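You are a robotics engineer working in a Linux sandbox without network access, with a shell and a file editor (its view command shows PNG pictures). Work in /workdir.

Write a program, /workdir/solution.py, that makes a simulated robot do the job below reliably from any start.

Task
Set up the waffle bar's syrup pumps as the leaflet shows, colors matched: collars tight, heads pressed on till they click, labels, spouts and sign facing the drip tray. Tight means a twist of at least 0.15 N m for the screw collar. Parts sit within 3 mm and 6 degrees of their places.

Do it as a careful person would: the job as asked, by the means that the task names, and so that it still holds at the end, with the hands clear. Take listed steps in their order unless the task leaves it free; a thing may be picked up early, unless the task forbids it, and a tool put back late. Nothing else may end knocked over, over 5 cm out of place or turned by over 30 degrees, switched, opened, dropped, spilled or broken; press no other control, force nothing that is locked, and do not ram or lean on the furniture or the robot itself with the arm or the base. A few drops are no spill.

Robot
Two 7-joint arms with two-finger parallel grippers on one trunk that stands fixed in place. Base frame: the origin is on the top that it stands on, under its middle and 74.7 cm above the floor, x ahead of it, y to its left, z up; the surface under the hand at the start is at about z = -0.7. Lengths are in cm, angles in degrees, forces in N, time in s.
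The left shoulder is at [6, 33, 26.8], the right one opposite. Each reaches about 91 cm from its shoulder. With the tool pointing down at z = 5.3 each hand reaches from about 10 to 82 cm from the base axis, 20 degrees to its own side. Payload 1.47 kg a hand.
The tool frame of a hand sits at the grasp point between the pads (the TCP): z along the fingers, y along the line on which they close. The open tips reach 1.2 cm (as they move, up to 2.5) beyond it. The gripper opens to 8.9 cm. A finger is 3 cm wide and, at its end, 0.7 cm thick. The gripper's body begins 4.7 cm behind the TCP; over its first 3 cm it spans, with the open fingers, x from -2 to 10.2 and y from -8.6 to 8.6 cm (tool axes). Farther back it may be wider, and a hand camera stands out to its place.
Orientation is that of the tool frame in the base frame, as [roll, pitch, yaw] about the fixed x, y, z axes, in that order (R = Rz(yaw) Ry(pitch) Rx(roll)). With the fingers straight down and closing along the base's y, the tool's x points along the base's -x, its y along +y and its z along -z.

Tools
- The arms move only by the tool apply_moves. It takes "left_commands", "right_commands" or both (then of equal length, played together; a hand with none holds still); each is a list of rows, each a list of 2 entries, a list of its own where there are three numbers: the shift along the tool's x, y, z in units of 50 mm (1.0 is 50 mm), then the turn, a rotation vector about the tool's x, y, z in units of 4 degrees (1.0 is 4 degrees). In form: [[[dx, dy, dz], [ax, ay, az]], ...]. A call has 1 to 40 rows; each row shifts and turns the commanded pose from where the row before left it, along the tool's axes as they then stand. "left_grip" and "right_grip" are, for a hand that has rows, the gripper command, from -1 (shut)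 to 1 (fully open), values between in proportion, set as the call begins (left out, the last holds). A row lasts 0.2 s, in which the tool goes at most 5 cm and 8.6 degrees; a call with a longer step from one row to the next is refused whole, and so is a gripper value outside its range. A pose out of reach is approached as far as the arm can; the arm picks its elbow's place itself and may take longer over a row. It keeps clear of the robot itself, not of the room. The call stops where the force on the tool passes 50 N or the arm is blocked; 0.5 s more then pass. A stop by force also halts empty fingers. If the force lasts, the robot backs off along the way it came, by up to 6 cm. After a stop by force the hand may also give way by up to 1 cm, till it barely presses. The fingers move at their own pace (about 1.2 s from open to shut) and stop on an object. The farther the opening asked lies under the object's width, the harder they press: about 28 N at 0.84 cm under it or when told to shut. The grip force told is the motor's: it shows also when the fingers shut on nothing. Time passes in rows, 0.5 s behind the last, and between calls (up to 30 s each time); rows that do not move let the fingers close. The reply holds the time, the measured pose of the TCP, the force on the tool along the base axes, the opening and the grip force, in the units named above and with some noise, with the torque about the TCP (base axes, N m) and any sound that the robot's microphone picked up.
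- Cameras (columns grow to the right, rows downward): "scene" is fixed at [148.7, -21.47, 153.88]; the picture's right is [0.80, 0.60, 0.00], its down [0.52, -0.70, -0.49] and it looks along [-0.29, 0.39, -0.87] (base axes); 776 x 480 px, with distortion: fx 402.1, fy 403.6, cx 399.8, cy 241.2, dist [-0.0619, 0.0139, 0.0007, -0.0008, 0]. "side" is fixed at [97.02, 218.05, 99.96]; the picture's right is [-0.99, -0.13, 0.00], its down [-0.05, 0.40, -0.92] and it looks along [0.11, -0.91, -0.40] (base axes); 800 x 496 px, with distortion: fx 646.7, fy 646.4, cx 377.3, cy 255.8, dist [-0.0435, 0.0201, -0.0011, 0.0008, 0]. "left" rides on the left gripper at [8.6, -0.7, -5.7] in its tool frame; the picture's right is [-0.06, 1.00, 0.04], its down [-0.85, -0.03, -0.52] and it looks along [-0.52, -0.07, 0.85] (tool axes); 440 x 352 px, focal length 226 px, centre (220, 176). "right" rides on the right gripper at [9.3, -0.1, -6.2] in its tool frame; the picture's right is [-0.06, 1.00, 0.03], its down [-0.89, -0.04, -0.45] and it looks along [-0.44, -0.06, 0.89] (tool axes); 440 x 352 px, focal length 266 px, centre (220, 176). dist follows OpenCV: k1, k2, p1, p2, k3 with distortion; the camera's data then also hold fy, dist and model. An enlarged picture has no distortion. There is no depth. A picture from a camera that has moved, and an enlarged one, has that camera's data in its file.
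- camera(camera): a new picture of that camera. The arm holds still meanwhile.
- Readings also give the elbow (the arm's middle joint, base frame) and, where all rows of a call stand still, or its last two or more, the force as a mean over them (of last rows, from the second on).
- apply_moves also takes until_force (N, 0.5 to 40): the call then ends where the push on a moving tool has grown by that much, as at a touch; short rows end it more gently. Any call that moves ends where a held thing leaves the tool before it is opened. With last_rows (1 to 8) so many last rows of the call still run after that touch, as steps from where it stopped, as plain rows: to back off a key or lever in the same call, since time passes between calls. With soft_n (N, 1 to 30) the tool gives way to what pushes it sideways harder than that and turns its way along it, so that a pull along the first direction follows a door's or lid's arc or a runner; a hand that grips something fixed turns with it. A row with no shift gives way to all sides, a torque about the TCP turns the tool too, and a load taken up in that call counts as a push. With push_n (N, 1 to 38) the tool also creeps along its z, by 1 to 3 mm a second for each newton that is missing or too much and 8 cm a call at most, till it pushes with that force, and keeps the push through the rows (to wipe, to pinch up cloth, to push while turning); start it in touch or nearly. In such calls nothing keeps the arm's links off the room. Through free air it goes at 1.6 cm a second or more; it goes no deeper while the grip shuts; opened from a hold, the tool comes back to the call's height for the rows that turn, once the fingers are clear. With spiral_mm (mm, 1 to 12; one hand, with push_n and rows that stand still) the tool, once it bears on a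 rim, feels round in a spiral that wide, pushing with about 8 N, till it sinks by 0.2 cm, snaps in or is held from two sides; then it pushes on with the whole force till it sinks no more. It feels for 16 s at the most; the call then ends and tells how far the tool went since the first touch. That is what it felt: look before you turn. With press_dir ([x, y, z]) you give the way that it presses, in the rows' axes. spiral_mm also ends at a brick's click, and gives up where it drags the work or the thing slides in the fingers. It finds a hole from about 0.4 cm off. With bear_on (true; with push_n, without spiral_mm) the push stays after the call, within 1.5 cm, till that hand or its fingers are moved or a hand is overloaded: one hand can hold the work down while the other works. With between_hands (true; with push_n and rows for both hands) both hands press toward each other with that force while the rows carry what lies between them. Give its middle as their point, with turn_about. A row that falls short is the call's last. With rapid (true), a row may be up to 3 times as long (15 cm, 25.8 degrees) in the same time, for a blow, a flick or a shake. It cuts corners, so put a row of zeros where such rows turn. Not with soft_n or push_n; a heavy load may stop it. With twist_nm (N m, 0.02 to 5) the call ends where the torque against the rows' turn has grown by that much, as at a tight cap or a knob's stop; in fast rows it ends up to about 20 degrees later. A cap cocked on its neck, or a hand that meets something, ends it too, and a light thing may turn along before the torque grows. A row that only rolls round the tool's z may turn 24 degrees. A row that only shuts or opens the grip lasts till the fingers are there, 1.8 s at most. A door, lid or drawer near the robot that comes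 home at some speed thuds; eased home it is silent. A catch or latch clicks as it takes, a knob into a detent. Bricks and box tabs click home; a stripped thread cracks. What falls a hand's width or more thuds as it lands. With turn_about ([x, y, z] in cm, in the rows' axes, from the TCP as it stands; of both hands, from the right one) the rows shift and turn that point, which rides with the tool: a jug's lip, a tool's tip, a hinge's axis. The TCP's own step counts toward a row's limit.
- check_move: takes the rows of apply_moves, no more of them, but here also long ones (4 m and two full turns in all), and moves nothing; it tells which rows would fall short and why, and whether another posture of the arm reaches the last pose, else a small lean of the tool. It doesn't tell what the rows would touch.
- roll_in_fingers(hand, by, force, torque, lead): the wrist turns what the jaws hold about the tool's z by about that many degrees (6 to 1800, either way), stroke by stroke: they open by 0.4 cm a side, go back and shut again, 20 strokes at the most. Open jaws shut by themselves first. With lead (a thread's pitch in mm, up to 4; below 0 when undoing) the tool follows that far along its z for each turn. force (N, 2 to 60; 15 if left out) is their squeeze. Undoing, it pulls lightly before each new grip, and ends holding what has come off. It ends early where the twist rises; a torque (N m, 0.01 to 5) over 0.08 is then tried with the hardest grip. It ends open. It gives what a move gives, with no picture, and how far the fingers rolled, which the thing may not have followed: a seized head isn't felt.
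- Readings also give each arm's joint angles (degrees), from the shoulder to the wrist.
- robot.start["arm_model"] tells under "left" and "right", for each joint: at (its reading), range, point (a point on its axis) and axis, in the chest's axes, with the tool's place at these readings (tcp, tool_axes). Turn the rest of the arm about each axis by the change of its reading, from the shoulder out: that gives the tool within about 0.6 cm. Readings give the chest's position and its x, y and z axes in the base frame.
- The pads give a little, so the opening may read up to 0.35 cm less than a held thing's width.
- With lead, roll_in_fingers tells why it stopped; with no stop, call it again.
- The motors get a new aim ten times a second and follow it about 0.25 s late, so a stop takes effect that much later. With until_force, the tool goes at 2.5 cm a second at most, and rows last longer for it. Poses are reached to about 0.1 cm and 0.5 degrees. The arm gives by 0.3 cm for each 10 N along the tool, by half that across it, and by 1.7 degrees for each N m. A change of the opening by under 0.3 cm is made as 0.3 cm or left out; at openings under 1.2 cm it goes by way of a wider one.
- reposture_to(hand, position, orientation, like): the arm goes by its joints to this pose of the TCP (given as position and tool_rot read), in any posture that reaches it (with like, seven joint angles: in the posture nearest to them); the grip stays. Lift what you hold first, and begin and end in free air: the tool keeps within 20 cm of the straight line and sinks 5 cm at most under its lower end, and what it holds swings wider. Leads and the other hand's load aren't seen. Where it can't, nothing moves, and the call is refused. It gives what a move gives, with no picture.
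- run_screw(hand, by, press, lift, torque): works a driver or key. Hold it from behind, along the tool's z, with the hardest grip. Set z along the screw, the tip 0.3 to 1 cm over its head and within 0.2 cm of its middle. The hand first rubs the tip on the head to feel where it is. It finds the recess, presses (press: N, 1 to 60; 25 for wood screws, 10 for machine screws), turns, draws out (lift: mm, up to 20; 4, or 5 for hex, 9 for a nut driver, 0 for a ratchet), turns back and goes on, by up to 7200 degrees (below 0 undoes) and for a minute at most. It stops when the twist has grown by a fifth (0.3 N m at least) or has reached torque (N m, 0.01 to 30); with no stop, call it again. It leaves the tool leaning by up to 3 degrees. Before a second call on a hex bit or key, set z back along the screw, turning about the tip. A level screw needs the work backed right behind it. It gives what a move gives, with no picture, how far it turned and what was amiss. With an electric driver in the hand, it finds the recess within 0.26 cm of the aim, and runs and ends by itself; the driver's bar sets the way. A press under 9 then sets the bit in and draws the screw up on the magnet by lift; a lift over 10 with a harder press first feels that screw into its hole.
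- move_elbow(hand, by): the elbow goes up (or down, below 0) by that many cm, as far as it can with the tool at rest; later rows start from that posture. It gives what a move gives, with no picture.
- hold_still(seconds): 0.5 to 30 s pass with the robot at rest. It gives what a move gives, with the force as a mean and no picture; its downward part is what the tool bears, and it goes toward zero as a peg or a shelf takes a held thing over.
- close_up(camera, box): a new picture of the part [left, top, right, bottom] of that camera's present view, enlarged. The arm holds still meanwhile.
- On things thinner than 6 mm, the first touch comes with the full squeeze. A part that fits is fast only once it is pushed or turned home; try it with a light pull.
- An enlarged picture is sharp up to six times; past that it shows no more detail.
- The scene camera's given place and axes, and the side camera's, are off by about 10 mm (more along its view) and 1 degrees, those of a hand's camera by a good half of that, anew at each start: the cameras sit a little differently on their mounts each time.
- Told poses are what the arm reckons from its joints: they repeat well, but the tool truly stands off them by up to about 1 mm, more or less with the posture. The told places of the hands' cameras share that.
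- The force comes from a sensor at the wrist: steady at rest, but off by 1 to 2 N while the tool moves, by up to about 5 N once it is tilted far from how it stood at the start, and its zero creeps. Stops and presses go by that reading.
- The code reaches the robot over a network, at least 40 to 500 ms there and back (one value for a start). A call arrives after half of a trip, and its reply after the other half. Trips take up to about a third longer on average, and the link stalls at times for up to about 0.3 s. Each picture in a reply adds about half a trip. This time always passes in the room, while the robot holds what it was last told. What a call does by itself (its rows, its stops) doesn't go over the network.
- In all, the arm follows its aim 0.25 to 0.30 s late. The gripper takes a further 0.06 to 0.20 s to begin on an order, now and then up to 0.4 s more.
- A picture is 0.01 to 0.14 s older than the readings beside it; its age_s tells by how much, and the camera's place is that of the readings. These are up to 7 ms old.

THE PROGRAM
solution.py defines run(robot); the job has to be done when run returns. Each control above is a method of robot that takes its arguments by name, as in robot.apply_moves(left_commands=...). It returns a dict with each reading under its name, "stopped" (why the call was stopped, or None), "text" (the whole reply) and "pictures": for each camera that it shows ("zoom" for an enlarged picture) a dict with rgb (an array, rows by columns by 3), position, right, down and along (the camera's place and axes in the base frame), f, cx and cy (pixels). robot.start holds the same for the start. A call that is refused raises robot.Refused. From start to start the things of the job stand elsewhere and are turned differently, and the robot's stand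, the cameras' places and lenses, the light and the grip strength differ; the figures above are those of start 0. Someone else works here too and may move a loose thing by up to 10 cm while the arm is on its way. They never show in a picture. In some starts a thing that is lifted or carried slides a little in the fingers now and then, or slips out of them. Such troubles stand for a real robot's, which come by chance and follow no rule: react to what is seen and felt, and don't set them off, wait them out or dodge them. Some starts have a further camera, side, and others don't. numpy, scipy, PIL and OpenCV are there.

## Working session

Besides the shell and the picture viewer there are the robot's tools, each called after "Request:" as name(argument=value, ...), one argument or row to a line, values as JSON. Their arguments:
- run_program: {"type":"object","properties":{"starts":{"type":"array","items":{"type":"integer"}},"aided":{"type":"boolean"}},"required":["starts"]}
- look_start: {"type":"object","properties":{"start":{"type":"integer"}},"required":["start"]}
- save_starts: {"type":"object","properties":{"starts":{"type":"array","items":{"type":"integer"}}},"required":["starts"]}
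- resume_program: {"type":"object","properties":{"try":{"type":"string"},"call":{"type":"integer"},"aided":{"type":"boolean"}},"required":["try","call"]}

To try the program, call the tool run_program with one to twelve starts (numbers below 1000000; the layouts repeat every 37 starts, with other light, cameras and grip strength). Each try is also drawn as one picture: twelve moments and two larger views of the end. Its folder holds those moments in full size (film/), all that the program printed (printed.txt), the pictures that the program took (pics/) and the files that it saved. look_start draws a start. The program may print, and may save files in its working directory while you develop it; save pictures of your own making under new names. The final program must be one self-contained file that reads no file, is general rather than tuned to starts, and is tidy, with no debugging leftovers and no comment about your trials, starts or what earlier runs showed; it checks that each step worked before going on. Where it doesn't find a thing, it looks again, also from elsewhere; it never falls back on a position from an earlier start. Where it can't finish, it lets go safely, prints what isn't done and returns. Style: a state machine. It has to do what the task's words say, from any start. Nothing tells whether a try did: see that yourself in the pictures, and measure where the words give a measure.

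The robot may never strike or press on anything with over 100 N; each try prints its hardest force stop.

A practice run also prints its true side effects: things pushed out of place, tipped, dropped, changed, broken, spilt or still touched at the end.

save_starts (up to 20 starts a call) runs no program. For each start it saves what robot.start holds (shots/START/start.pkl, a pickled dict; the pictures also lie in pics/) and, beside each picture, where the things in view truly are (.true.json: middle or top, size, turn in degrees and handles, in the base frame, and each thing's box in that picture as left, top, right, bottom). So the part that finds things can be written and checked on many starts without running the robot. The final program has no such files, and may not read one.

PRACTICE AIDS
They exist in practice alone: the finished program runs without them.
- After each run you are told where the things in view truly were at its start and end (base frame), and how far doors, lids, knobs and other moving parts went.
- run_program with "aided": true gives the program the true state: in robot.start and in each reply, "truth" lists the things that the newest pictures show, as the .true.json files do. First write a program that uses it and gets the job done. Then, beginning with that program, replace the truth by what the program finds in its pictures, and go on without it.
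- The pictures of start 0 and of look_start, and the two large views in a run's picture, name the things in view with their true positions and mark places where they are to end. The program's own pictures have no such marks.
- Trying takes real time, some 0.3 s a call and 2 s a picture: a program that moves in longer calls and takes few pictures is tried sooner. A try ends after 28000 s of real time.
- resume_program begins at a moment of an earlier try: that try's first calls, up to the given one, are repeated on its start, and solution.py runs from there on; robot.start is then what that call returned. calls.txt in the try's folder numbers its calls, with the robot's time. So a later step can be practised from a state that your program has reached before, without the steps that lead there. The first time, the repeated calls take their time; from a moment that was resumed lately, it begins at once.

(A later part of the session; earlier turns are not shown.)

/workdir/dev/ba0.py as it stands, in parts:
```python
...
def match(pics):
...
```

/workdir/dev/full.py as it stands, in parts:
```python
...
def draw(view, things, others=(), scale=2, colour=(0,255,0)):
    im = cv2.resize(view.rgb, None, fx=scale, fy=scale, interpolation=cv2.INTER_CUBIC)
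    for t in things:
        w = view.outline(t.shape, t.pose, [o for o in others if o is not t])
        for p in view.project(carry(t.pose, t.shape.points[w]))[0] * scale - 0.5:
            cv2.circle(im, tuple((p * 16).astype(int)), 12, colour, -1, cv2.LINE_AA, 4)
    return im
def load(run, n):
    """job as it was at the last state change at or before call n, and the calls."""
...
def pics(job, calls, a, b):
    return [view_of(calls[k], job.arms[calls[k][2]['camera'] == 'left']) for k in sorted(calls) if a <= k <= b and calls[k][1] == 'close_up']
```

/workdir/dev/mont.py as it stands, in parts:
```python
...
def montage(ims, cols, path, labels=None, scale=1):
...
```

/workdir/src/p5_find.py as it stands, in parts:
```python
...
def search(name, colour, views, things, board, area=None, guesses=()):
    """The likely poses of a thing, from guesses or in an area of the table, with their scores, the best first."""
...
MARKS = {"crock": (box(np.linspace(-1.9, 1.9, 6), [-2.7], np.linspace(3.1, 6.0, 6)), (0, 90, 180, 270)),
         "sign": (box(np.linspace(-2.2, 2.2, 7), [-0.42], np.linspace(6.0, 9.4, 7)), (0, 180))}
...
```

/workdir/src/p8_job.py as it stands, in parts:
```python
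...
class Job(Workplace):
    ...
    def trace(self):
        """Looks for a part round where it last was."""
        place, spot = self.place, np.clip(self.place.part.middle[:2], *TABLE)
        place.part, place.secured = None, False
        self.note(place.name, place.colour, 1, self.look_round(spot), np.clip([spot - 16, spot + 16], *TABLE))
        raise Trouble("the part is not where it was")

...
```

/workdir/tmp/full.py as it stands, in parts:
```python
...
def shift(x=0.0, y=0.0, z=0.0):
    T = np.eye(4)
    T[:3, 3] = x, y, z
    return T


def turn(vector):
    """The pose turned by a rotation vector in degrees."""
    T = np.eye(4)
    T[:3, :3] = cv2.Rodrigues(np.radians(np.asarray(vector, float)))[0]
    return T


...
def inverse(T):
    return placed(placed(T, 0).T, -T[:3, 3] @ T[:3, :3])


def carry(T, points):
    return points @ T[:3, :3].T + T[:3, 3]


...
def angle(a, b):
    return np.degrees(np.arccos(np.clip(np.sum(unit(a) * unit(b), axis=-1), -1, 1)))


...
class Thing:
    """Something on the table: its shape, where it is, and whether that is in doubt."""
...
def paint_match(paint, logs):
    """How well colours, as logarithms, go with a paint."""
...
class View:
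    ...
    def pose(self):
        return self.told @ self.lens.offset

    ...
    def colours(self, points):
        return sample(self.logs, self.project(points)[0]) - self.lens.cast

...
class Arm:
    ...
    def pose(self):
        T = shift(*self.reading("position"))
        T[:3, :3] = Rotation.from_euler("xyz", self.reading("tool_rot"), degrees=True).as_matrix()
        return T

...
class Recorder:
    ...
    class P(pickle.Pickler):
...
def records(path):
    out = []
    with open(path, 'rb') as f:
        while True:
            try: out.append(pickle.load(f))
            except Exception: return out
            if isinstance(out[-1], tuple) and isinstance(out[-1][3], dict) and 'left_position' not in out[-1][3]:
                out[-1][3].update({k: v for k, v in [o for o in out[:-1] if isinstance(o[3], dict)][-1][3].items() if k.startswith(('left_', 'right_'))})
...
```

```bash
cd /workdir && export OMP_NUM_THREADS=1 && cat > dev/t_slide.py <<'E'
"""true in-hand offsets at each review_hold picture"""
from dev.full import *
import re
for r in sorted(glob.glob('runs/'+sys.argv[1])):
    L=open(r+'/trace.txt').read().splitlines(); calls={c[0]:c for c in records(r+'/calls.pkl')}; cur=None; out=[]
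    for l in L:
        m=re.match(r' *(\d+) == (\w+) \[(.*)\] (\w+)',l)
        if m:
            name=m[3].split()[-1]
            if m[2] in('pick','hand_over'): cur=None
        elif re.match(r' *\d+  hold',l):
            n=int(l.split()[0]); _,_,kw,rep=calls[n]; side=kw['camera']
            T=shift(*rep[side+'_position']); T[:3,:3]=Rotation.from_euler('xyz',rep[side+'_tool_rot'],degrees=True).as_matrix()
            ts=[t for t in rep.get('truth') or [] if t['name'].endswith(name)]
            if not ts: continue
            t=min(ts,key=lambda t:np.linalg.norm(t['centre']-T[:3,3])); P=inverse(T)@shift(*t['centre'])@turn(t['yaw']*Z)@turn(t['tilt']*X)
            if cur is None:
                k=max(k for k in calls if k<n and calls[k][1]=='close_up'); g=max(k for k in calls if k<n and calls[k][2].get(side+'_grip')==-1)
                rg=calls[g][3]; G=shift(*rg[side+'_position']); G[:3,:3]=Rotation.from_euler('xyz',rg[side+'_tool_rot'],degrees=True).as_matrix()
                ts=[t for t in calls[k][3]['truth'] if t['name'].endswith(name)]
                if not ts: cur=P; continue
                t0=min(ts,key=lambda t:np.linalg.norm(t['centre']-G[:3,3])); cur=inverse(G)@shift(*t0['centre'])@turn(t0['yaw']*Z)@turn(t0['tilt']*X); w='lift'
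            else: w='carry'
            d=P[:3,3]-cur[:3,3]; a=np.degrees(np.cross(cur[:3,2],P[:3,2]))
            if np.linalg.norm(d[[0,2]])>.2 or np.linalg.norm(a)>2.5: print(r[-3:],n,name,w,d.round(2),a.round(0),'g',(-T[2,:3]).round(1),'w',rep[side+'_gripper_width'])
            cur=P
E
python -m dev.t_slide '023_*'
python - <<'E'
import glob,re,numpy as np
np.set_printoptions(precision=2,suppress=True)
for r in sorted(glob.glob('/workdir/runs/023_*')):
    D={}
    for l in open(r+'/trace.txt'):
        m=re.match(r' *(\d+) == (\w+) \[(.*)\] (\w+)',l)
        if m: st,side=m[2],m[4]
        m=re.match(r' *\d+  refine (\w+) .*ERR\[(.*?)\]',l)
        if m and st=='pick': D.setdefault(side,[]).append([float(x) for x in m[2].split()])
    print(r[-3:],*[f'{k} {np.median(v,0)} max {np.abs(v).max(0)}' for k,v in D.items()])
E
```

```text
111 192 crock carry [ 0.11  0.01 -0.05] [ 0. -5. -0.] g [-0. -0.  1.] w 5.4
111 385 barrel carry [-0.   -0.06 -0.  ] [-1.  1.  3.] g [0.9 0.  0.4] w 1.4
111 441 barrel carry [-0.04  0.05 -0.14] [ 1. -0.  3.] g [-1.   0.   0.3] w 1.4
112 58 tray carry [0.14 0.06 0.45] [-1.  0.  0.] g [ 0. -0.  1.] w 0.27
112 273 crock carry [ 0.02  0.18 -0.04] [  4. -19.  -0.] g [ 0. -0.  1.] w 5.4
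112 305 barrel carry [ 0.22 -0.02  0.08] [ 0.  1. -0.] g [ 0. -0.  1.] w 1.41
112 339 barrel carry [-0.27  0.01 -0.02] [1. 1. 2.] g [-0.8  0.   0.6] w 1.41
112 351 barrel carry [ 0.4  -0.07  0.23] [-1.  1. -2.] g [0.2 0.  1. ] w 1.41
112 355 barrel carry [-0.07  0.17  0.02] [1. 5. 1.] g [-0.8  0.   0.6] w 1.41
112 390 barrel carry [-0.04 -0.07  0.05] [-2.  1. -3.] g [-0.8  0.   0.6] w 1.41
112 425 barrel carry [-0.21 -0.05 -0.06] [ 2. -0.  3.] g [-0.8  0.   0.6] w 1.41
112 605 collar carry [-0.24 -0.06 -0.07] [-0.  0. -0.] g [-0.  0.  1.] w 3.75
112 684 head carry [ 0.15 -0.09 -0.11] [ 0.  5. -0.] g [0.1 0.  1. ] w 2.76
112 687 head carry [ 0.05  0.1  -0.02] [ 0.  6. -0.] g [ 0.1 -0.   1. ] w 2.76
112 730 head carry [-0.02 -0.08 -0.01] [-0. -6. -0.] g [-0.1  0.   1. ] w 2.79
113 209 crock carry [ 0.01  0.04 -0.08] [ 0. -6. -0.] g [-0.1  0.   1. ] w 5.39
113 276 crock carry [-0.08 -0.08  0.5 ] [ 1. -1.  0.] g [-0.  0.  1.] w 5.39
113 315 barrel carry [ 0.06  0.02 -0.08] [-0. -3. -0.] g [-0.7  0.   0.7] w 1.4
113 349 barrel carry [-0.04 -0.02  0.11] [ 27.   5. -20.] g [ 0.6 -0.   0.8] w 1.36
113 352 barrel carry [-0.03 -0.01 -0.06] [ 1. -5. -1.] g [ 0.5 -0.   0.9] w 1.36
115 163 crock carry [ 0.03 -0.02 -0.03] [-2. -2.  1.] g [ 0.2 -0.   1. ] w 5.4
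115 333 barrel carry [-0.    0.01  0.12] [ 0. 29.  3.] g [0.3 0.  0.9] w 1.41
115 337 barrel carry [ 0.07  0.02 -0.07] [ 1. 10.  2.] g [-1.   0.   0.3] w 1.41
115 564 head carry [ 0.15 -0.07 -0.09] [ 0.  6. -0.] g [0.1 0.  1. ] w 2.75
115 604 head carry [-0.04  0.03 -0.  ] [ 0. -3.  0.] g [-0. -0.  1.] w 2.75
116 130 grate carry [0.21 0.02 0.  ] [-0.  2. -0.] g [-0. -0.  1.] w 5.41
116 135 grate carry [-0.21 -0.06 -0.03] [ 1. -0.  0.] g [-0.  0.  1.] w 5.41
116 234 crock carry [ 0.1  -0.13 -0.08] [10.  9. -3.] g [0.2 0.  1. ] w 5.41
116 332 barrel lift [-0.07  0.21  0.09] [6. 1. 8.] g [0.5 0.1 0.8] w 1.4
116 337 barrel carry [-0.05 -0.1  -0.11] [-12.  -1. -17.] g [-0.8 -0.   0.6] w 1.4
117 64 tray carry [0.01 0.07 0.57] [-2.  0. -0.] g [-0. -0.  1.] w 0.27
117 155 crock carry [0.06 0.08 0.31] [ 1.  0. -0.] g [ 0.3 -0.   1. ] w 5.4
117 160 crock carry [-0.03  0.02 -0.03] [ 2. -3. -0.] g [0.2 0.  1. ] w 5.4
117 228 crock carry [0.09 0.02 0.47] [5. 1. 0.] g [-0. -0.  1.] w 5.4
117 233 crock carry [-0.09 -0.04 -0.09] [-0. -4. -0.] g [-0.  0.  1.] w 5.4
117 305 barrel lift [-0.22  0.11  0.08] [-1. -0. -1.] g [ 0.6 -0.   0.8] w 1.41
117 347 barrel carry [-0.04 -0.02 -0.01] [-9. -1. -9.] g [-0.7 -0.   0.7] w 1.41
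117 381 barrel carry [-0.03 -0.11  0.01] [-7. 18. 14.] g [0.9 0.  0.4] w 1.41
117 549 head carry [-0.02  0.03 -0.09] [ 0. 12. -0.] g [0.1 0.  1. ] w 2.77
118 159 crock carry [ 0.05 -0.1   0.07] [ 2. -2. -0.] g [0.2 0.  1. ] w 5.45
118 317 barrel carry [0.   0.09 0.01] [  4.   7. -10.] g [ 0.9 -0.   0.4] w 1.4
118 389 collar carry [ 0.02 -0.05 -0.17] [-4. -1. -0.] g [-0.  0.  1.] w 3.75
120 159 crock carry [-0.04 -0.06 -0.03] [ -0. -14.   0.] g [0.4 0.  0.9] w 5.38
120 193 crock carry [ 0.06  0.09 -0.1 ] [ 0. -6.  0.] g [-0.1 -0.   1. ] w 5.38
120 261 barrel carry [-0.   -0.05 -0.02] [ 1.  3. -2.] g [ 0.8 -0.   0.5] w 1.4
120 296 barrel carry [ 0.03 -0.03  0.08] [ 3.  1. -8.] g [ 0.9 -0.   0.4] w 1.4
120 455 head lift [0.01 0.02 3.55] [0. 2. 0.] g [ 1.   0.3 -0. ] w 1.91
120 467 head carry [ 3.38 -0.97  0.64] [4. 5. 0.] g [-0.7  0.7 -0.1] w 2.81
120 471 head carry [ 0.02 -0.    0.03] [-3.  3. -1.] g [-0.1  0.   1. ] w 2.81
120 533 head carry [ 0.06 -0.05 -0.1 ] [-0. 10.  0.] g [0.1 0.  1. ] w 2.77
120 575 head carry [-0.04  0.   -0.05] [ 0. -6. -0.] g [-0. -0.  1.] w 2.77
111 right [-0.04  0.03  0.01] max [0.11 0.06 0.02] left [ 0.03 -0.06  0.05] max [0.07 0.9  0.12]
112 right [ 0.01 -0.05 -0.12] max [0.31 0.14 0.74] left [ 0.02  0.08 -0.08] max [0.07 0.12 0.13]
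113 right [-0.05 -0.01  0.02] max [0.07 0.05 0.02] left [0.   0.01 0.02] max [0.04 0.09 0.12]
115 right [ 0.04 -0.07 -0.08] max [0.09 0.11 0.08] left [ 0.05  0.04 -0.03] max [0.1  0.1  0.08]
116 right [ 0.03  0.06 -0.05] max [0.09 0.76 0.08] left [ 0.02  0.   -0.01] max [0.05 0.04 0.06]
117 right [-0.02  0.02 -0.04] max [0.05 0.07 0.04] left [-0.03  0.    0.01] max [0.05 0.06 0.11]
118 right [0.03 0.04 0.01] max [0.04 0.07 0.01] left [-0.03  0.03  0.02] max [0.07 0.05 0.1 ]
120 right [ 0.06 -0.02 -0.04] max [0.08 0.09 0.04] left [-0.04  0.03 -0.04] max [0.08 0.09 0.09]
```

```bash
cd /workdir && export OMP_NUM_THREADS=1 && cat > dev/t_x.py <<'E'
from dev.full import *
r='023_start115'; ims=[]; lab=[]
sts=records(f'runs/{r}/states.pkl'); seen=set()
for s in sts:
    if s['name']=='carry_over':
        job,calls,st=load(r,s['n']); a=job.arm
        if not a.held or a.held.name in seen: continue
        seen.add(a.held.name); V=[v for v in pics(job,calls,s['n']+1,s['n']+7)]
        for v in (V[0],V[2]):
            ims.append(draw(v,[Thing('h',a.held.shape,v.fingers.pose@a.hold)])); lab.append(v.n)
montage(ims,5,'tmp/m.png',lab,.45)
E
python -m dev.t_x
```

```text
(no output)
```

View /workdir/tmp/m.png

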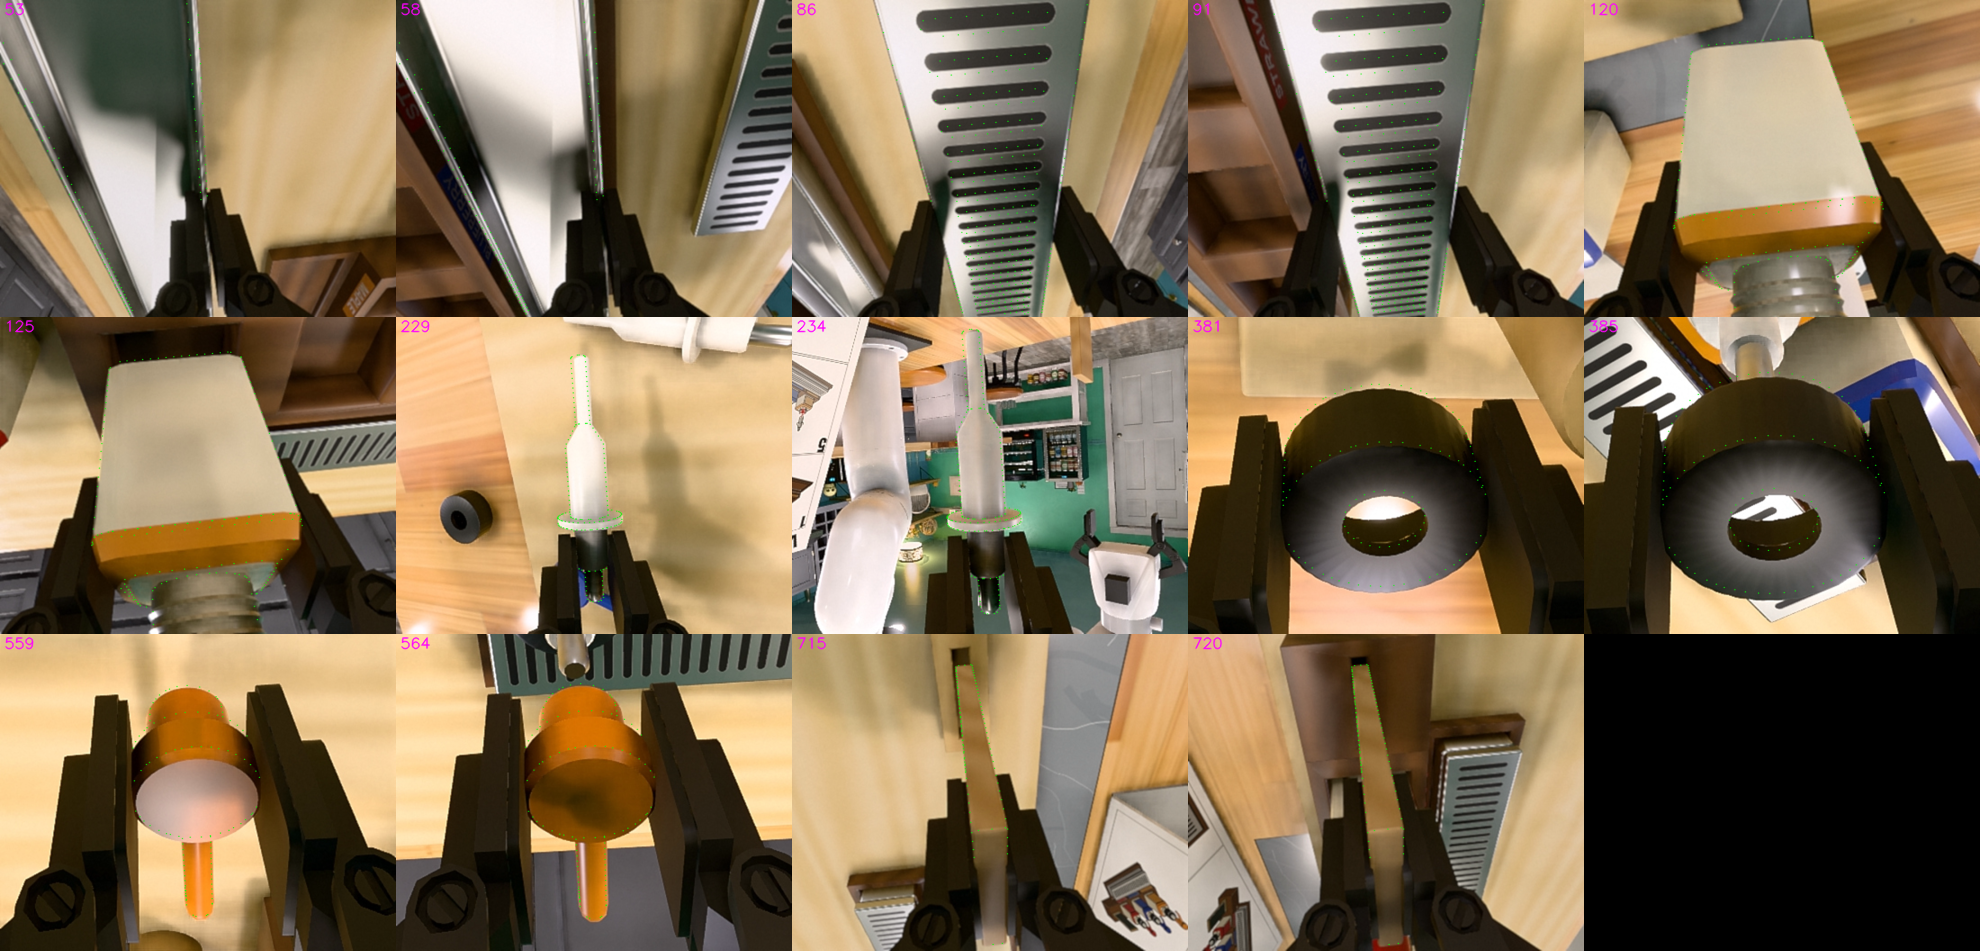

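```bash
cd /workdir && export OMP_NUM_THREADS=1 && python - <<'E'
import glob,re
D={}
for r in sorted(glob.glob('/workdir/runs/023_*')):
    L=open(r+'/trace.txt').read().splitlines()
    for i,l in enumerate(L):
        m=re.match(r' *(\d+) == (\w+) \[(.*)\] (\w+)',l)
        if m: name=m[3].split()[-1]
        m=re.match(r' *(\d+)    fit pick 1 share (\S+) \[(.*)\]',l)
        if m:
            b=float(L[i+1].split('share')[1].split()[0]); d=sum(float(x)**2 for x in m[3].split())**.5
            D.setdefault(name,[]).append(f"{float(m[2])/b:.2f}"+(f"({r[-3:]}:{m[1]} d{d:.2f})" if 'TROUBLE' in L[i+2] or d>.25 else ''))
for k,v in D.items(): print(k,*sorted(v))
E
cat > dev/t_x.py <<'E'
from dev.full import *
ims=[]; lab=[]
for r in ('023_start111','023_start118'):
    sts=[s for s in records(f'runs/{r}/states.pkl') if s['name']=='recover']
    job,calls,st=load(r,sts[-1]['n']); part=job.place.part
    for v in job.views:
        ims.append(v.rgb); lab.append(v.n)
        for spin in (0,180):
            P=part.pose@turn(spin*Z); pts=carry(P,MARKS['sign'][0]); a=angle(-P[:3,1],v.pose[:3,3]-pts.mean(0))
            if a<80:
                L=v.colours(pts); print(r,v.n,spin,round(a),np.median(np.c_[L[:,0]-L[:,1],L[:,1]-L[:,2],L.mean(1)-5.24],0).round(2),paint_match('black',L).mean().round(2),paint_match('oak',L).mean().round(2))
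montage(ims,6,'tmp/m.png',lab,.7)
E
python -m dev.t_x
```

```text
tray 0.77 0.86 0.90 0.95 0.97 0.99 1.08 1.10(112:85 d0.30) 1.13 1.16 1.25 1.29
grate 0.82 0.88 0.88 0.88 0.92 0.93 0.93 0.96 0.96 0.96 0.98 1.32(111:147 d0.29) 1.40
crock 0.02(117:124 d0.22) 0.85 0.85 0.89 0.93 0.93 0.94 0.94 0.95 0.96 0.98 0.98 0.98 0.98 1.00 1.02 1.04 1.05 1.09 1.11 1.12 1.12 1.14 1.18 1.21
barrel 0.71 0.82 0.82 0.88 0.88 0.90 0.91 0.93 0.94 0.96 0.96 0.96 0.97 0.98 0.98 1.00 1.04 1.06 1.06 1.07 1.07 1.08 1.08 1.08 1.08 1.10 1.10 1.16 1.16 1.18 1.18 1.24 1.26
collar 0.02(116:360 d0.41) 0.41(112:582 d0.13) 0.44(115:438 d0.14) 0.45(115:414 d0.12) 0.48 0.48(112:453 d0.12) 0.48(112:505 d0.08) 0.48(112:517 d0.10) 0.49(115:450 d0.14) 0.49(115:462 d0.11) 0.52(112:570 d0.18) 0.52(115:426 d0.13) 0.53 0.54 0.55 0.56 0.57(115:362 d0.09) 0.59 0.61 0.61(117:484 d0.04) 0.63 0.64 0.66 0.69 0.70 0.71 0.73 0.73 0.75 0.75 0.75 0.76 0.79 0.84 0.87 1.21
head 0.77 0.88 0.95 1.02 1.03 1.05 1.12 1.14 1.15 1.16 1.18 1.19 1.20 1.21 1.24 1.26 1.26 1.31 1.39 1.40 1.47
sign 1.47
023_start111 783 180 51 [ 0.27  1.05 -0.76] 0.0 1.0
023_start111 785 180 70 [ 0.27  0.94 -0.57] 0.0 1.0
023_start111 787 0 56 [-0.18  0.3  -1.37] 0.06 0.0
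023_start111 789 0 51 [-0.2   0.29 -1.42] 0.07 0.0
023_start111 791 0 70 [ 0.01  0.34 -1.24] 0.05 0.0
023_start111 793 180 41 [ 0.27  1.05 -0.59] 0.0 1.0
023_start118 666 180 51 [ 0.27  0.9  -0.57] 0.0 1.0
023_start118 668 180 69 [ 0.27  0.82 -0.66] 0.0 1.0
023_start118 670 0 51 [-0.13  0.41 -1.44] 0.02 0.0
023_start118 672 0 69 [-0.04  0.33 -0.78] 0.03 0.03
023_start118 674 180 40 [ 0.28  0.89 -0.63] 0.0 1.0
023_start118 676 0 54 [-0.14  0.38 -1.28] 0.01 0.0
```

View /workdir/tmp/m.png

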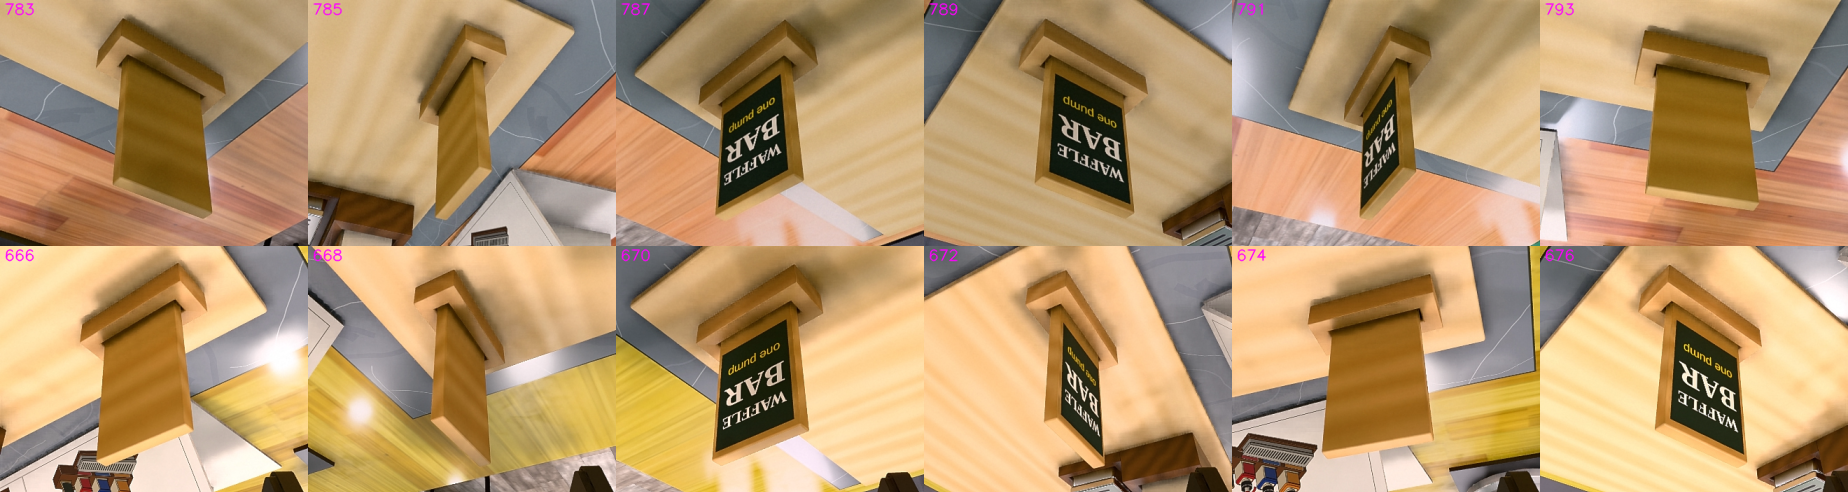

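```bash
cd /workdir && t(){ awk -v a=$2 -v b=$3 '$1>=a && $1<=b' runs/$1/trace.txt | grep -v '\.pic' | cut -c1-210; echo; }; t 023_start111 279 286; t 023_start111 408 414;  t 023_start117 254 260; t 023_start118 286 292; t 023_start115 259 265; grep -h -B3 'limit at' runs/023_start11[268]/trace.txt runs/023_start120/trace.txt | cut -c1-260
```

```text
 279  search barrel  [1.29, 0.35, 0.24] [32.2  36.85  0.34] z[ 0.4  -0.9   0.16] yaw22.1 ERR[ 0.04 -0.05  0.07] tilt 80.6/80 yaw 25.0 0.8s
 279  refine barrel [32.2  36.85  0.34] z[ 0.4  -0.9   0.16] yaw21.9 ERR[ 0.04 -0.05  0.07] tilt 80.6/80 yaw 25.0
 279  misfit [37.53 12.26 80.6 ]
 279 == plan [orange pump's barrel] left 801s
 279  plan_pick left 12.1 [34.69 27.87  3.28] z[ 0.33  0.66 -0.67] yaw138.6 2.8 5.8s
 279 == pick [orange pump's barrel] left 809s
 280    .l apply 1 {'left_grip': 0.12} [29.53, 25.35, 14.57] [-176.0, 12.6, -115.8] F [-0.3, -0.4, -0.2] w 5.0 
 281    .l repos 0  [33.41, 25.22, 15.69] [134.1, -15.9, 138.4] F [-0.2, -0.3, -0.2] w 5.0 
 282    .l apply 20 {'until_force': 10} [33.37, 25.25, 5.88] [134.1, -15.8, 138.6] F [-0.4, -0.1, 0.3] w 5.0 
 283    fit pick 1 share 0.52 [-0.09 -0.08  0.  ] 0.3
 283    fit pick 3 share 0.49 [-0. -0. -0.] 3.5
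 283  refine barrel [32.2  36.83  0.28] z[ 0.4  -0.9   0.17] yaw110.0 ERR[ 0.04 -0.06  0.05] tilt 80.2/80 yaw 25.0
 284    .l apply 1 {'left_grip': -0.37} [33.35, 25.26, 5.87] [134.1, -15.8, 138.5] F [-0.1, -0.1, 0.1] w 2.8 
 285    .l apply 1  [33.35, 25.26, 5.87] [134.6, -15.6, 138.4] F [-0.2, -0.2, 0.0] w 2.8 
 286    !l apply 14 {'until_force': 5} [34.5, 27.56, 3.55] [134.5, -15.6, 138.5] F [-0.3, 0.8, 1.4] w 2.76 {'stopped': 'TOUCH'}
 286 TROUBLE the fingers met something
 286 == recover [orange pump's barrel] left 827s

 408    .l apply 28 {'until_force': 10} [33.32, 25.24, 5.89] [134.0, -15.5, 138.7] F [-0.2, -0.4, -0.7] w 4.96 
 409    fit pick 1 share 0.53 [-0.07 -0.07  0.  ] 0.2
 409    fit pick 3 share 0.49 [ 0.  0. -0.] 2.7
 409  refine barrel [32.2  36.82  0.28] z[ 0.4  -0.9   0.17] yaw93.2 ERR[ 0.03 -0.08  0.06] tilt 80.1/80 yaw 26.0
 410    .l apply 1 {'left_grip': -0.37} [33.31, 25.23, 5.9] [134.0, -15.5, 138.7] F [-0.2, -0.4, -0.7] w 2.76 
 411    .l apply 1  [33.49, 25.3, 6.11] [137.3, -16.6, 137.0] F [-0.3, -0.4, -0.5] w 2.76 
 412    !l apply 14 {'until_force': 5} [34.62, 27.75, 3.57] [137.3, -16.6, 137.0] F [-0.2, 0.5, 1.1] w 2.76 {'stopped': 'TOUCH'}
 413    .l apply 1  [34.59, 27.63, 3.66] [137.3, -16.6, 137.0] F [-0.3, -0.6, -0.6] w 2.76 
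 414    .l apply 1 {'left_grip': -1.0} [34.58, 27.65, 3.65] [137.3, -16.6, 137.0] F [-0.4, -0.5, -0.5] w 0.0 
 414 TROUBLE the fingers did not get the part
 414 == recover [orange pump's barrel] left 1150s

 254    .l apply 1 {'left_grip': 0.12} [71.32, 25.48, 14.41] [178.7, 5.0, -38.9] F [0.4, -0.2, 0.3] w 5.02 
 255    .l repos 0  [68.84, 21.47, 14.86] [-164.5, 25.2, -66.6] F [0.6, 0.1, 0.8] w 5.02 
 256    .l apply 17 {'until_force': 10} [68.8, 21.41, 6.84] [-164.5, 25.3, -66.6] F [0.7, 0.1, 0.6] w 5.02 
 257    fit pick 1 share 0.50 [-0.03  0.11  0.  ] 0.1
 257    fit pick 3 share 0.57 [ 0. -0. -0.] 5.7
 257  refine barrel [67.31 32.45  0.48] z[ 0.25 -0.96  0.15] yaw135.0 ERR[-0.04  0.06  0.05] tilt 81.3/81 yaw 16.0
 258    .l apply 1 {'left_grip': -0.19} [68.79, 21.39, 6.85] [-164.5, 25.2, -66.6] F [0.6, 0.1, 0.9] w 3.61 
 259    .l apply 1  [68.4, 21.21, 6.84] [-158.1, 24.2, -63.1] F [0.5, -0.1, 1.0] w 3.61 
 260    !l apply 14 {'until_force': 5} [68.96, 23.19, 3.63] [-158.2, 24.3, -63.1] F [0.8, 0.1, 0.7] w 3.61 {'stopped': 'TOUCH'}
 260 TROUBLE the fingers met something
 260 == recover [orange pump's barrel] left 835s

 286    .l apply 1  [27.66, 24.61, 14.57] [-176.4, 14.9, -76.7] F [0.2, 0.3, 0.2] w 5.0 
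 287    .l repos 0  [25.76, 38.97, 15.71] [149.4, -12.5, -40.4] F [0.1, 0.1, 0.0] w 5.0 
 288    .l apply 19 {'until_force': 10} [25.73, 39.01, 6.1] [149.3, -12.6, -40.4] F [0.1, 0.4, 0.1] w 5.0 
 289    fit pick 1 share 0.54 [ 0.01 -0.    0.  ] 0.2
 289    fit pick 3 share 0.52 [-0. -0. -0.] 1.1
 289  refine barrel [29.7  29.22 -0.09] z[-0.59  0.79  0.16] yaw-45.6 ERR[-0.03  0.04  0.02] tilt 80.9/81 yaw -155.0
 290    .l apply 1 {'left_grip': -0.19} [25.73, 39.02, 6.12] [149.3, -12.6, -40.4] F [0.2, 0.4, 0.1] w 3.6 
 291    .l apply 1  [25.73, 39.02, 6.11] [148.4, -12.5, -40.2] F [0.2, 0.3, 0.1] w 3.6 
 292    !l apply 14 {'until_force': 5} [25.09, 37.15, 3.12] [148.4, -12.5, -40.2] F [0.0, -0.2, 1.1] w 3.55 {'stopped': 'TOUCH'}
 292 TROUBLE the fingers met something
 292 == recover [red pump's barrel] left 881s

 259    .l repos 0  [63.12, 26.02, 14.24] [179.4, 36.3, -119.2] F [-0.1, 1.7, 0.1] w 5.0 
 260    .l apply 16 {'until_force': 10} [63.08, 26.07, 6.53] [179.4, 36.2, -119.0] F [-0.3, 1.6, 0.6] w 5.0 
 261    fit pick 1 share 0.50 [0.05 0.04 0.  ] 0.5
 261    fit pick 3 share 0.53 [ 0.  0. -0.] 3.7
 261  refine barrel [68.71 36.36  0.51] z[-0.47 -0.87  0.15] yaw74.8 ERR[ 0.1   0.04 -0.  ] tilt 81.1/81 yaw -27.0
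 262    .l apply 1 {'left_grip': -0.19} [63.07, 26.07, 6.55] [179.4, 36.2, -119.0] F [-0.2, 1.5, 0.5] w 3.59 
 263    .l apply 1  [62.87, 26.25, 6.54] [-177.5, 36.0, -116.7] F [-0.3, 1.4, 0.2] w 3.59 
 264    .l apply 14 {'until_force': 5} [64.16, 28.25, 3.24] [-177.5, 35.9, -116.6] F [-0.1, 1.5, 0.4] w 3.59 
 265    .l apply 1 {'left_grip': -1.0} [64.14, 28.26, 3.21] [-177.5, 35.9, -116.7] F [-0.1, 1.4, 0.4] w 2.31 
 265 TROUBLE the fingers did not get the part
 265 == recover [blue pump's barrel] left 892s

 696    !l apply 21 {'until_force': 4} [40.48, -5.27, 17.65] [180.0, -0.1, -179.8] F [-0.2, 0.6, 1.3] w 0.0 {'stopped': 'TOUCH'}
 697    !l apply 39 {'until_force': 30} [40.65, -5.52, 17.62] [-179.5, -0.2, -179.9] F [-0.7, 1.5, 2.8] w 0.0 {'stopped': 'TOUCH'}
 698    .l apply 39 {'until_force': 40} [40.78, -5.78, 17.62] [-179.1, -0.2, -180.0] F [-7.8, 9.4, 32.9] w 0.0 
 699    !l apply 20 {'until_force': 40} [40.8, -5.88, 17.35] [-178.9, -0.3, 179.8] F [-1.7, 2.7, 5.0] w 0.0 {'stopped': 'the force on the tool passed its limit at 86 N (the readings are from after the stop)', 'heard': 'snap'}
--
 555    !l apply 21 {'until_force': 4} [41.97, -3.18, 17.72] [-179.9, 0.0, 180.0] F [-1.3, -1.1, 1.7] w 0.0 {'stopped': 'TOUCH'}
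 556    !l apply 39 {'until_force': 30} [42.07, -3.25, 17.63] [-179.8, 0.0, -179.9] F [-0.5, -1.6, 2.0] w 0.0 {'stopped': 'TOUCH'}
 557    .l apply 39 {'until_force': 40} [42.09, -3.38, 17.54] [-179.4, 0.5, -180.0] F [-7.3, 4.7, 31.0] w 0.0 
 558    !l apply 20 {'until_force': 40} [42.04, -3.43, 17.19] [-179.4, 0.3, -180.0] F [-2.8, 0.0, 4.1] w 0.0 {'stopped': 'the force on the tool passed its limit at 60 N (the readings are from after the stop)', 'heard': 'snap'}
--
 477    !l apply 21 {'until_force': 4} [40.14, -3.71, 18.14] [-179.8, -0.1, 0.2] F [0.3, 0.8, 0.6] w 0.0 {'stopped': 'TOUCH'}
 478    !l apply 38 {'until_force': 30} [40.15, -3.85, 18.07] [-180.0, -0.2, 0.2] F [0.4, 1.3, 1.2] w 0.0 {'stopped': 'TOUCH'}
 479    .l apply 38 {'until_force': 40} [40.18, -3.92, 18.02] [179.6, -0.3, 0.2] F [-8.8, 9.4, 31.6] w 0.0 
 480    !l apply 20 {'until_force': 40} [40.21, -3.96, 17.64] [179.5, -0.4, 0.2] F [-0.4, 1.7, 1.8] w 0.0 {'stopped': 'the force on the tool passed its limit at 65 N (the readings are from after the stop)', 'heard': 'snap'}
--
 480    !r apply 21 {'until_force': 4} [39.27, -12.68, 17.84] [-180.0, -0.1, 0.0] F [-0.9, 0.0, 0.9] w 0.0 {'stopped': 'TOUCH'}
 481    !r apply 39 {'until_force': 30} [39.53, -12.45, 17.84] [-179.8, -0.2, -0.1] F [-1.6, -0.8, 2.2] w 0.0 {'stopped': 'TOUCH'}
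 482    .r apply 39 {'until_force': 40} [39.76, -12.28, 17.8] [-179.6, -0.3, -0.1] F [-11.7, -5.9, 35.4] w 0.0 
 483    !r apply 20 {'until_force': 40} [39.83, -12.16, 17.85] [-179.6, 0.0, -0.2] F [-2.0, -0.9, 3.3] w 0.0 {'stopped': 'the force on the tool passed its limit at 52 N (the readings are from after the stop)'}
--
 494    .r repos 0  [39.31, -12.91, 20.05] [-179.8, 0.0, -104.9] F [-0.7, 0.1, 0.1] w 0.0 
 495    !r apply 21 {'until_force': 4} [39.35, -12.93, 17.86] [-179.8, 0.1, -105.0] F [-1.0, -0.2, -0.1] w 0.0 {'stopped': 'TOUCH'}
 496    !r apply 39 {'until_force': 30} [39.51, -12.93, 17.84] [-179.9, -0.1, -105.1] F [-0.8, -0.8, 1.6] w 0.0 {'stopped': 'TOUCH'}
 497    !r apply 39 {'until_force': 40} [39.46, -12.92, 17.43] [-179.7, -0.3, -105.1] F [-1.6, -0.5, 1.7] w 0.0 {'stopped': 'the force on the tool passed its limit at 50 N (the readings are from after the stop)', 'heard': 'snap'}
```

```bash
cd /workdir && python - <<'E'
import glob,re
for r in sorted(glob.glob('/workdir/runs/023_*')):
    L=open(r+'/trace.txt').read().splitlines(); out=''
    for i,l in enumerate(L):
        m=re.match(r' *(\d+) == (\w+) \[(.*)\] (\w+)',l)
        if m:
            name=m[3].split()[-1]; st=m[2]
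            if name=='head' and st=='insert': out+=f'\n{r[-3:]} {m[1]} {m[4][0]}:'
        elif name=='head' and st in('insert','press'):
            m=re.search(r"\{'(until_force|push_n)': (\d+).*?\} \[(.*?)\].*F \[(.*?)\]",l)
            if m: out+=f" {m[1][0]}{m[2]}>{m[3].split()[-1]}"+('*' if 'snap' in l else '')+('' if 'stopped' in l else f'(F {m[4]})')
            elif 'above' in l: out+=f' [{l.split()[-1]}]'
    print(out,end='')
E
echo; t(){ awk -v a=$2 -v b=$3 '$1>=a && $1<=b' runs/$1/trace.txt | grep -v '\.pic' | cut -c1-330; echo; }; t 023_start112 686 693; t 023_start112 700 736 | grep -v '   \.'
```

```text
111 594 l: u4>16.71 [0.96] [0.96] u18>16.15(F -3.7, 2.5, 14.9) u4>17.82 u30>17.36*(F -5.3, 5.0, 22.8)
111 633 l: u4>16.75 [1.05] [1.05] u18>16.22 u4>17.92 u30>17.37*(F -6.9, 4.4, 24.3)
111 672 l: u4>16.7 [0.97] [0.97] u18>15.96*
112 647 l: u4>16.36 [1.1] [1.1] u18>15.81(F -3.6, 4.3, 14.9) u4>17.64 u30>17.21*(F -4.7, 5.6, 21.9)
112 688 l: u4>16.23 [1.25] p10>15.88(F -2.8, -0.1, 7.4) [0.9] u18>15.58 u4>17.65 u30>17.62 u40>17.62(F -7.8, 9.4, 32.9) u40>17.35*
112 731 r: u4>17.91 [2.47] p10>17.87(F -1.3, 0.2, 7.3) [2.43]
115 565 l: u4>17.2 [1.85] p10>16.3 [0.95] u18>16.13 u4>17.93 u30>17.5*(F -6.2, 6.2, 22.0)
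115 605 l: u4>16.72 [1.1] [1.1] u18>16.21(F -4.3, 2.9, 16.1) u4>17.99 u30>17.5*(F -6.2, 5.3, 23.1)
115 643 l: u4>16.76 [1.09] [1.09] u18>16.25(F -3.9, 2.6, 17.3) u4>18.05 u30>17.89 u40>17.5*(F -7.4, 4.8, 26.9)
116 510 l: u4>16.41 [0.94] [0.94] u18>15.89(F -3.3, 2.2, 15.0) u4>17.66 u30>17.16*(F -6.7, 4.4, 22.5)
116 548 l: u4>16.5 [1.06] [1.06] u18>15.95(F -4.5, 3.5, 16.6) u4>17.72 u30>17.63 u40>17.54(F -7.3, 4.7, 31.0) u40>17.19*
116 589 l: u4>16.49 [1.01] [1.01] u18>15.89(F -5.0, 2.0, 16.5) u4>17.57 u30>17.15*(F -8.8, 4.1, 27.0)
117 550 l: u4>16.73 [1.0] [1.0] u18>16.34(F -3.3, 5.0, 16.9) u4>18.08 u30>17.4*(F -2.9, 5.6, 20.1)
117 589 l: u4>16.79 [1.03] [1.03] u18>16.25(F -3.9, 4.5, 16.1) u4>17.93 u30>17.87 u40>17.45*
117 632 l: u4>17.21 [1.19] p10>16.72 [0.7] u18>16.26 u4>17.96 u30>17.75 u40>17.46*(F -7.7, 7.3, 28.8)
118 470 l: u4>17.08 [1.05] [1.05] u18>16.54 u4>18.14 u30>18.07 u40>18.02(F -8.8, 9.4, 31.6) u40>17.64*
118 510 l: u4>17.08 [1.01] [1.01] u18>16.55 u4>18.13 u30>18.06 u40>17.62*(F -7.6, 7.9, 27.6)
118 550 l: u4>17.07 [0.99] [0.99] u18>16.52 u4>18.12 u30>17.6*(F -5.7, 5.1, 25.1)
120 472 r: u4>17.76 [1.23] p10>17.3(F -3.3, -1.8, 10.1) [0.77] u18>17.14 u4>17.84 u30>17.84 u40>17.8(F -11.7, -5.9, 35.4) u40>17.85 u4>17.86 u30>17.84 u40>17.43*
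120 534 l: u4>16.63 [0.9] [0.9] u18>16.13 u4>17.84 u30>17.33*(F -7.3, 5.2, 24.8)
120 576 l: u4>16.66 [0.91] [0.91] u18>16.13 u4>17.82 u30>17.36*(F -6.6, 4.1, 24.4)
 686    caddy 1 share 0.59 [-0.02 -0.03] 0.0 stray 0.04 ERR[ 0.12  0.11 -0.12] tilt 0.0/0 yaw 84.0
 687  hold  0.27 (0.29, 0.05) vs grasp [-0.21  0.   -0.46] [-0.   6.3  0.2] ERR[ 0.12 -0.13 -0.08] tilt 0.1/4 yaw 89.0
 688    .l apply 3 {'until_force': 5} [39.58, -5.19, 17.11] [179.9, 6.3, 173.9] F [-0.1, 0.4, 0.1] w 2.76 
 688 == insert [blue pump's head] left 2301s
 689    !l apply 23 {'until_force': 4} [39.58, -5.23, 16.23] [179.9, 6.3, 173.9] F [-0.2, 0.4, 0.2] w 2.76 {'stopped': 'TOUCH'}
 689  above 1.25
 690    !l apply 4 {'push_n': 10, 'spiral_mm': 4, 'press_dir': [0.11, -0.0, 0.99]} [40.34, -5.23, 15.88] [-179.9, 6.0, 173.9] F [-2.8, -0.1, 7.4] w 2.76 {'the left tool went since the first touch': [0.74, 0.05, -0.31]}
 690  above 0.9
 691    !l apply 32 {'until_force': 18} [40.65, -5.32, 15.58] [-179.4, 6.8, 174.1] F [-0.4, 0.7, 1.0] w 2.76 {'stopped': 'TOUCH'}
 692    .l apply 1 {'left_grip': 0.11} [40.65, -5.32, 15.58] [-179.4, 6.8, 174.1] F [0.0, 0.3, 0.4] w 4.89 
 693    .l apply 6  [40.05, -5.23, 20.51] [-179.4, 6.9, 174.1] F [0.2, 0.4, 0.0] w 4.92 
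 693 == press [blue pump's head] left 2402s

 700 == check [blue pump's head] left 2497s
 708    caddy 2 share 0.62 [ 0.04 -0.01] 0.2 stray 0.11 ERR[ 0.17  0.15 -0.12] tilt 0.0/0 yaw 84.0
 708  search head blue [0.8] [39.81 -5.4  12.23] z[-0.    0.03  1.  ] yaw90.7 ERR[ 0.11  0.05 -0.02] tilt 1.5/1 yaw 91.0 0.1s
 708  refine head [39.81 -5.36 12.21] z[-0.  0.  1.] yaw90.6 ERR[ 0.11  0.06 -0.04] tilt 0.0/1 yaw 91.0
 708  misfit [0.15 0.09 6.68]
 708 TROUBLE the part does not sit right
 708 == recover [blue pump's head] left 2511s
 708 == choose [blue pump's head] left 2511s
 708 == locate [blue pump's head] left 2511s
 715  search head blue [0.96, 0.8, 0.32, 0.22] [39.73 -5.53 12.15] z[0.01 0.01 1.  ] yaw90.9 ERR[ 0.04 -0.09 -0.11] tilt 0.9/1 yaw 91.0 0.8s
 715  refine head [39.73 -5.51 12.14] z[0. 0. 1.] yaw90.9 ERR[ 0.03 -0.08 -0.11] tilt 0.0/1 yaw 91.0
 715  misfit [0.03 0.01 6.97]
 715  misfit [0.03 0.01 6.97]
 715 == plan [blue pump's head] right 2528s
 715  plan_pick right 0.0 [39.73 -5.51 15.48] z[-0. -0. -1.] yaw0.9 4.98 0.3s
 715 == pick [blue pump's head] right 2528s
 718    fit pick 1 share 0.57 [0.06 0.02 0.  ] 0.3
 718    fit pick 3 share 0.48 [ 0.01 -0.01 -0.  ] 0.9
 718  refine head [39.73 -5.5  12.14] z[0. 0. 1.] yaw91.0 ERR[ 0.03 -0.07 -0.11] tilt 0.0/1 yaw 91.0
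 723 == carry_over [blue pump's head] right 2550s
 724  hold  0.43 (0.5, 0.37) vs grasp [ 0.    0.   -0.07] [0. 0. 0.] ERR[ 0.04 -0.09 -0.11] tilt 0.2/1 yaw 91.0
 726    caddy 1 share 0.76 [-0.15 -0.24] 0.1 stray 0.33 ERR[-0.01 -0.12 -0.12] tilt 0.0/0 yaw 84.0
 727  hold SLID 0.4 (0.5, 0.39) vs grasp [-0.02  0.   -0.02] [ 0.  -3.4 -0.2] ERR[-0.17 -0.   -0.28] tilt 3.6/1 yaw 84.0
 729    caddy 1 share 0.74 [0.   0.01] 0.0 stray 0.02 ERR[-0.01 -0.11 -0.12] tilt 0.0/0 yaw 84.0
 730  hold  0.53 (0.52, 0.06) vs grasp [-0.02  0.   -0.02] [ 0.  -3.4 -0.2] ERR[-0.15 -0.09 -0.3 ] tilt 0.0/3 yaw 84.0
 731    !r apply 3 {'until_force': 5} [39.6, -5.47, 17.95] [-180.0, -3.4, -6.3] F [0.3, -0.7, -1.5] w 2.79 {'stopped': 'TOUCH'}
 731 == insert [blue pump's head] right 2564s
 732    !r apply 26 {'until_force': 4} [39.63, -5.49, 17.91] [179.9, -3.4, -6.3] F [0.4, -0.5, -1.5] w 2.79 {'stopped': 'TOUCH'}
 732  above 2.47
 733    !r apply 4 {'push_n': 10, 'spiral_mm': 4, 'press_dir': [-0.06, -0.0, 1.0]} [39.66, -5.67, 17.87] [-179.9, -3.8, -6.3] F [-1.3, 0.2, 7.3] w 2.76 {'the right tool went since the first touch': [-0.07, -0.2, -0.04]}
 733  above 2.43
 733 TROUBLE the part does not go in
 733 == recover [blue pump's head] right 2632s
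 733 == put_down [blue pump's head] right 2632s
 736    !r apply 21 {'until_force': 10} [56.33, -11.86, 15.42] [-179.2, -5.8, 0.4] F [0.5, -0.6, -0.9] w 2.79 {'stopped': 'TOUCH'}
 736 TROUBLE the right arm did not get there: stopped in row 4 (right hand): the force on the tool changed by as much as was asked; the commanded pose now lies on the row's line, as far along as the tool got
 736 == recover [blue pump's head] right 2649s
 736 == put_down [blue pump's head] right 2649s
```

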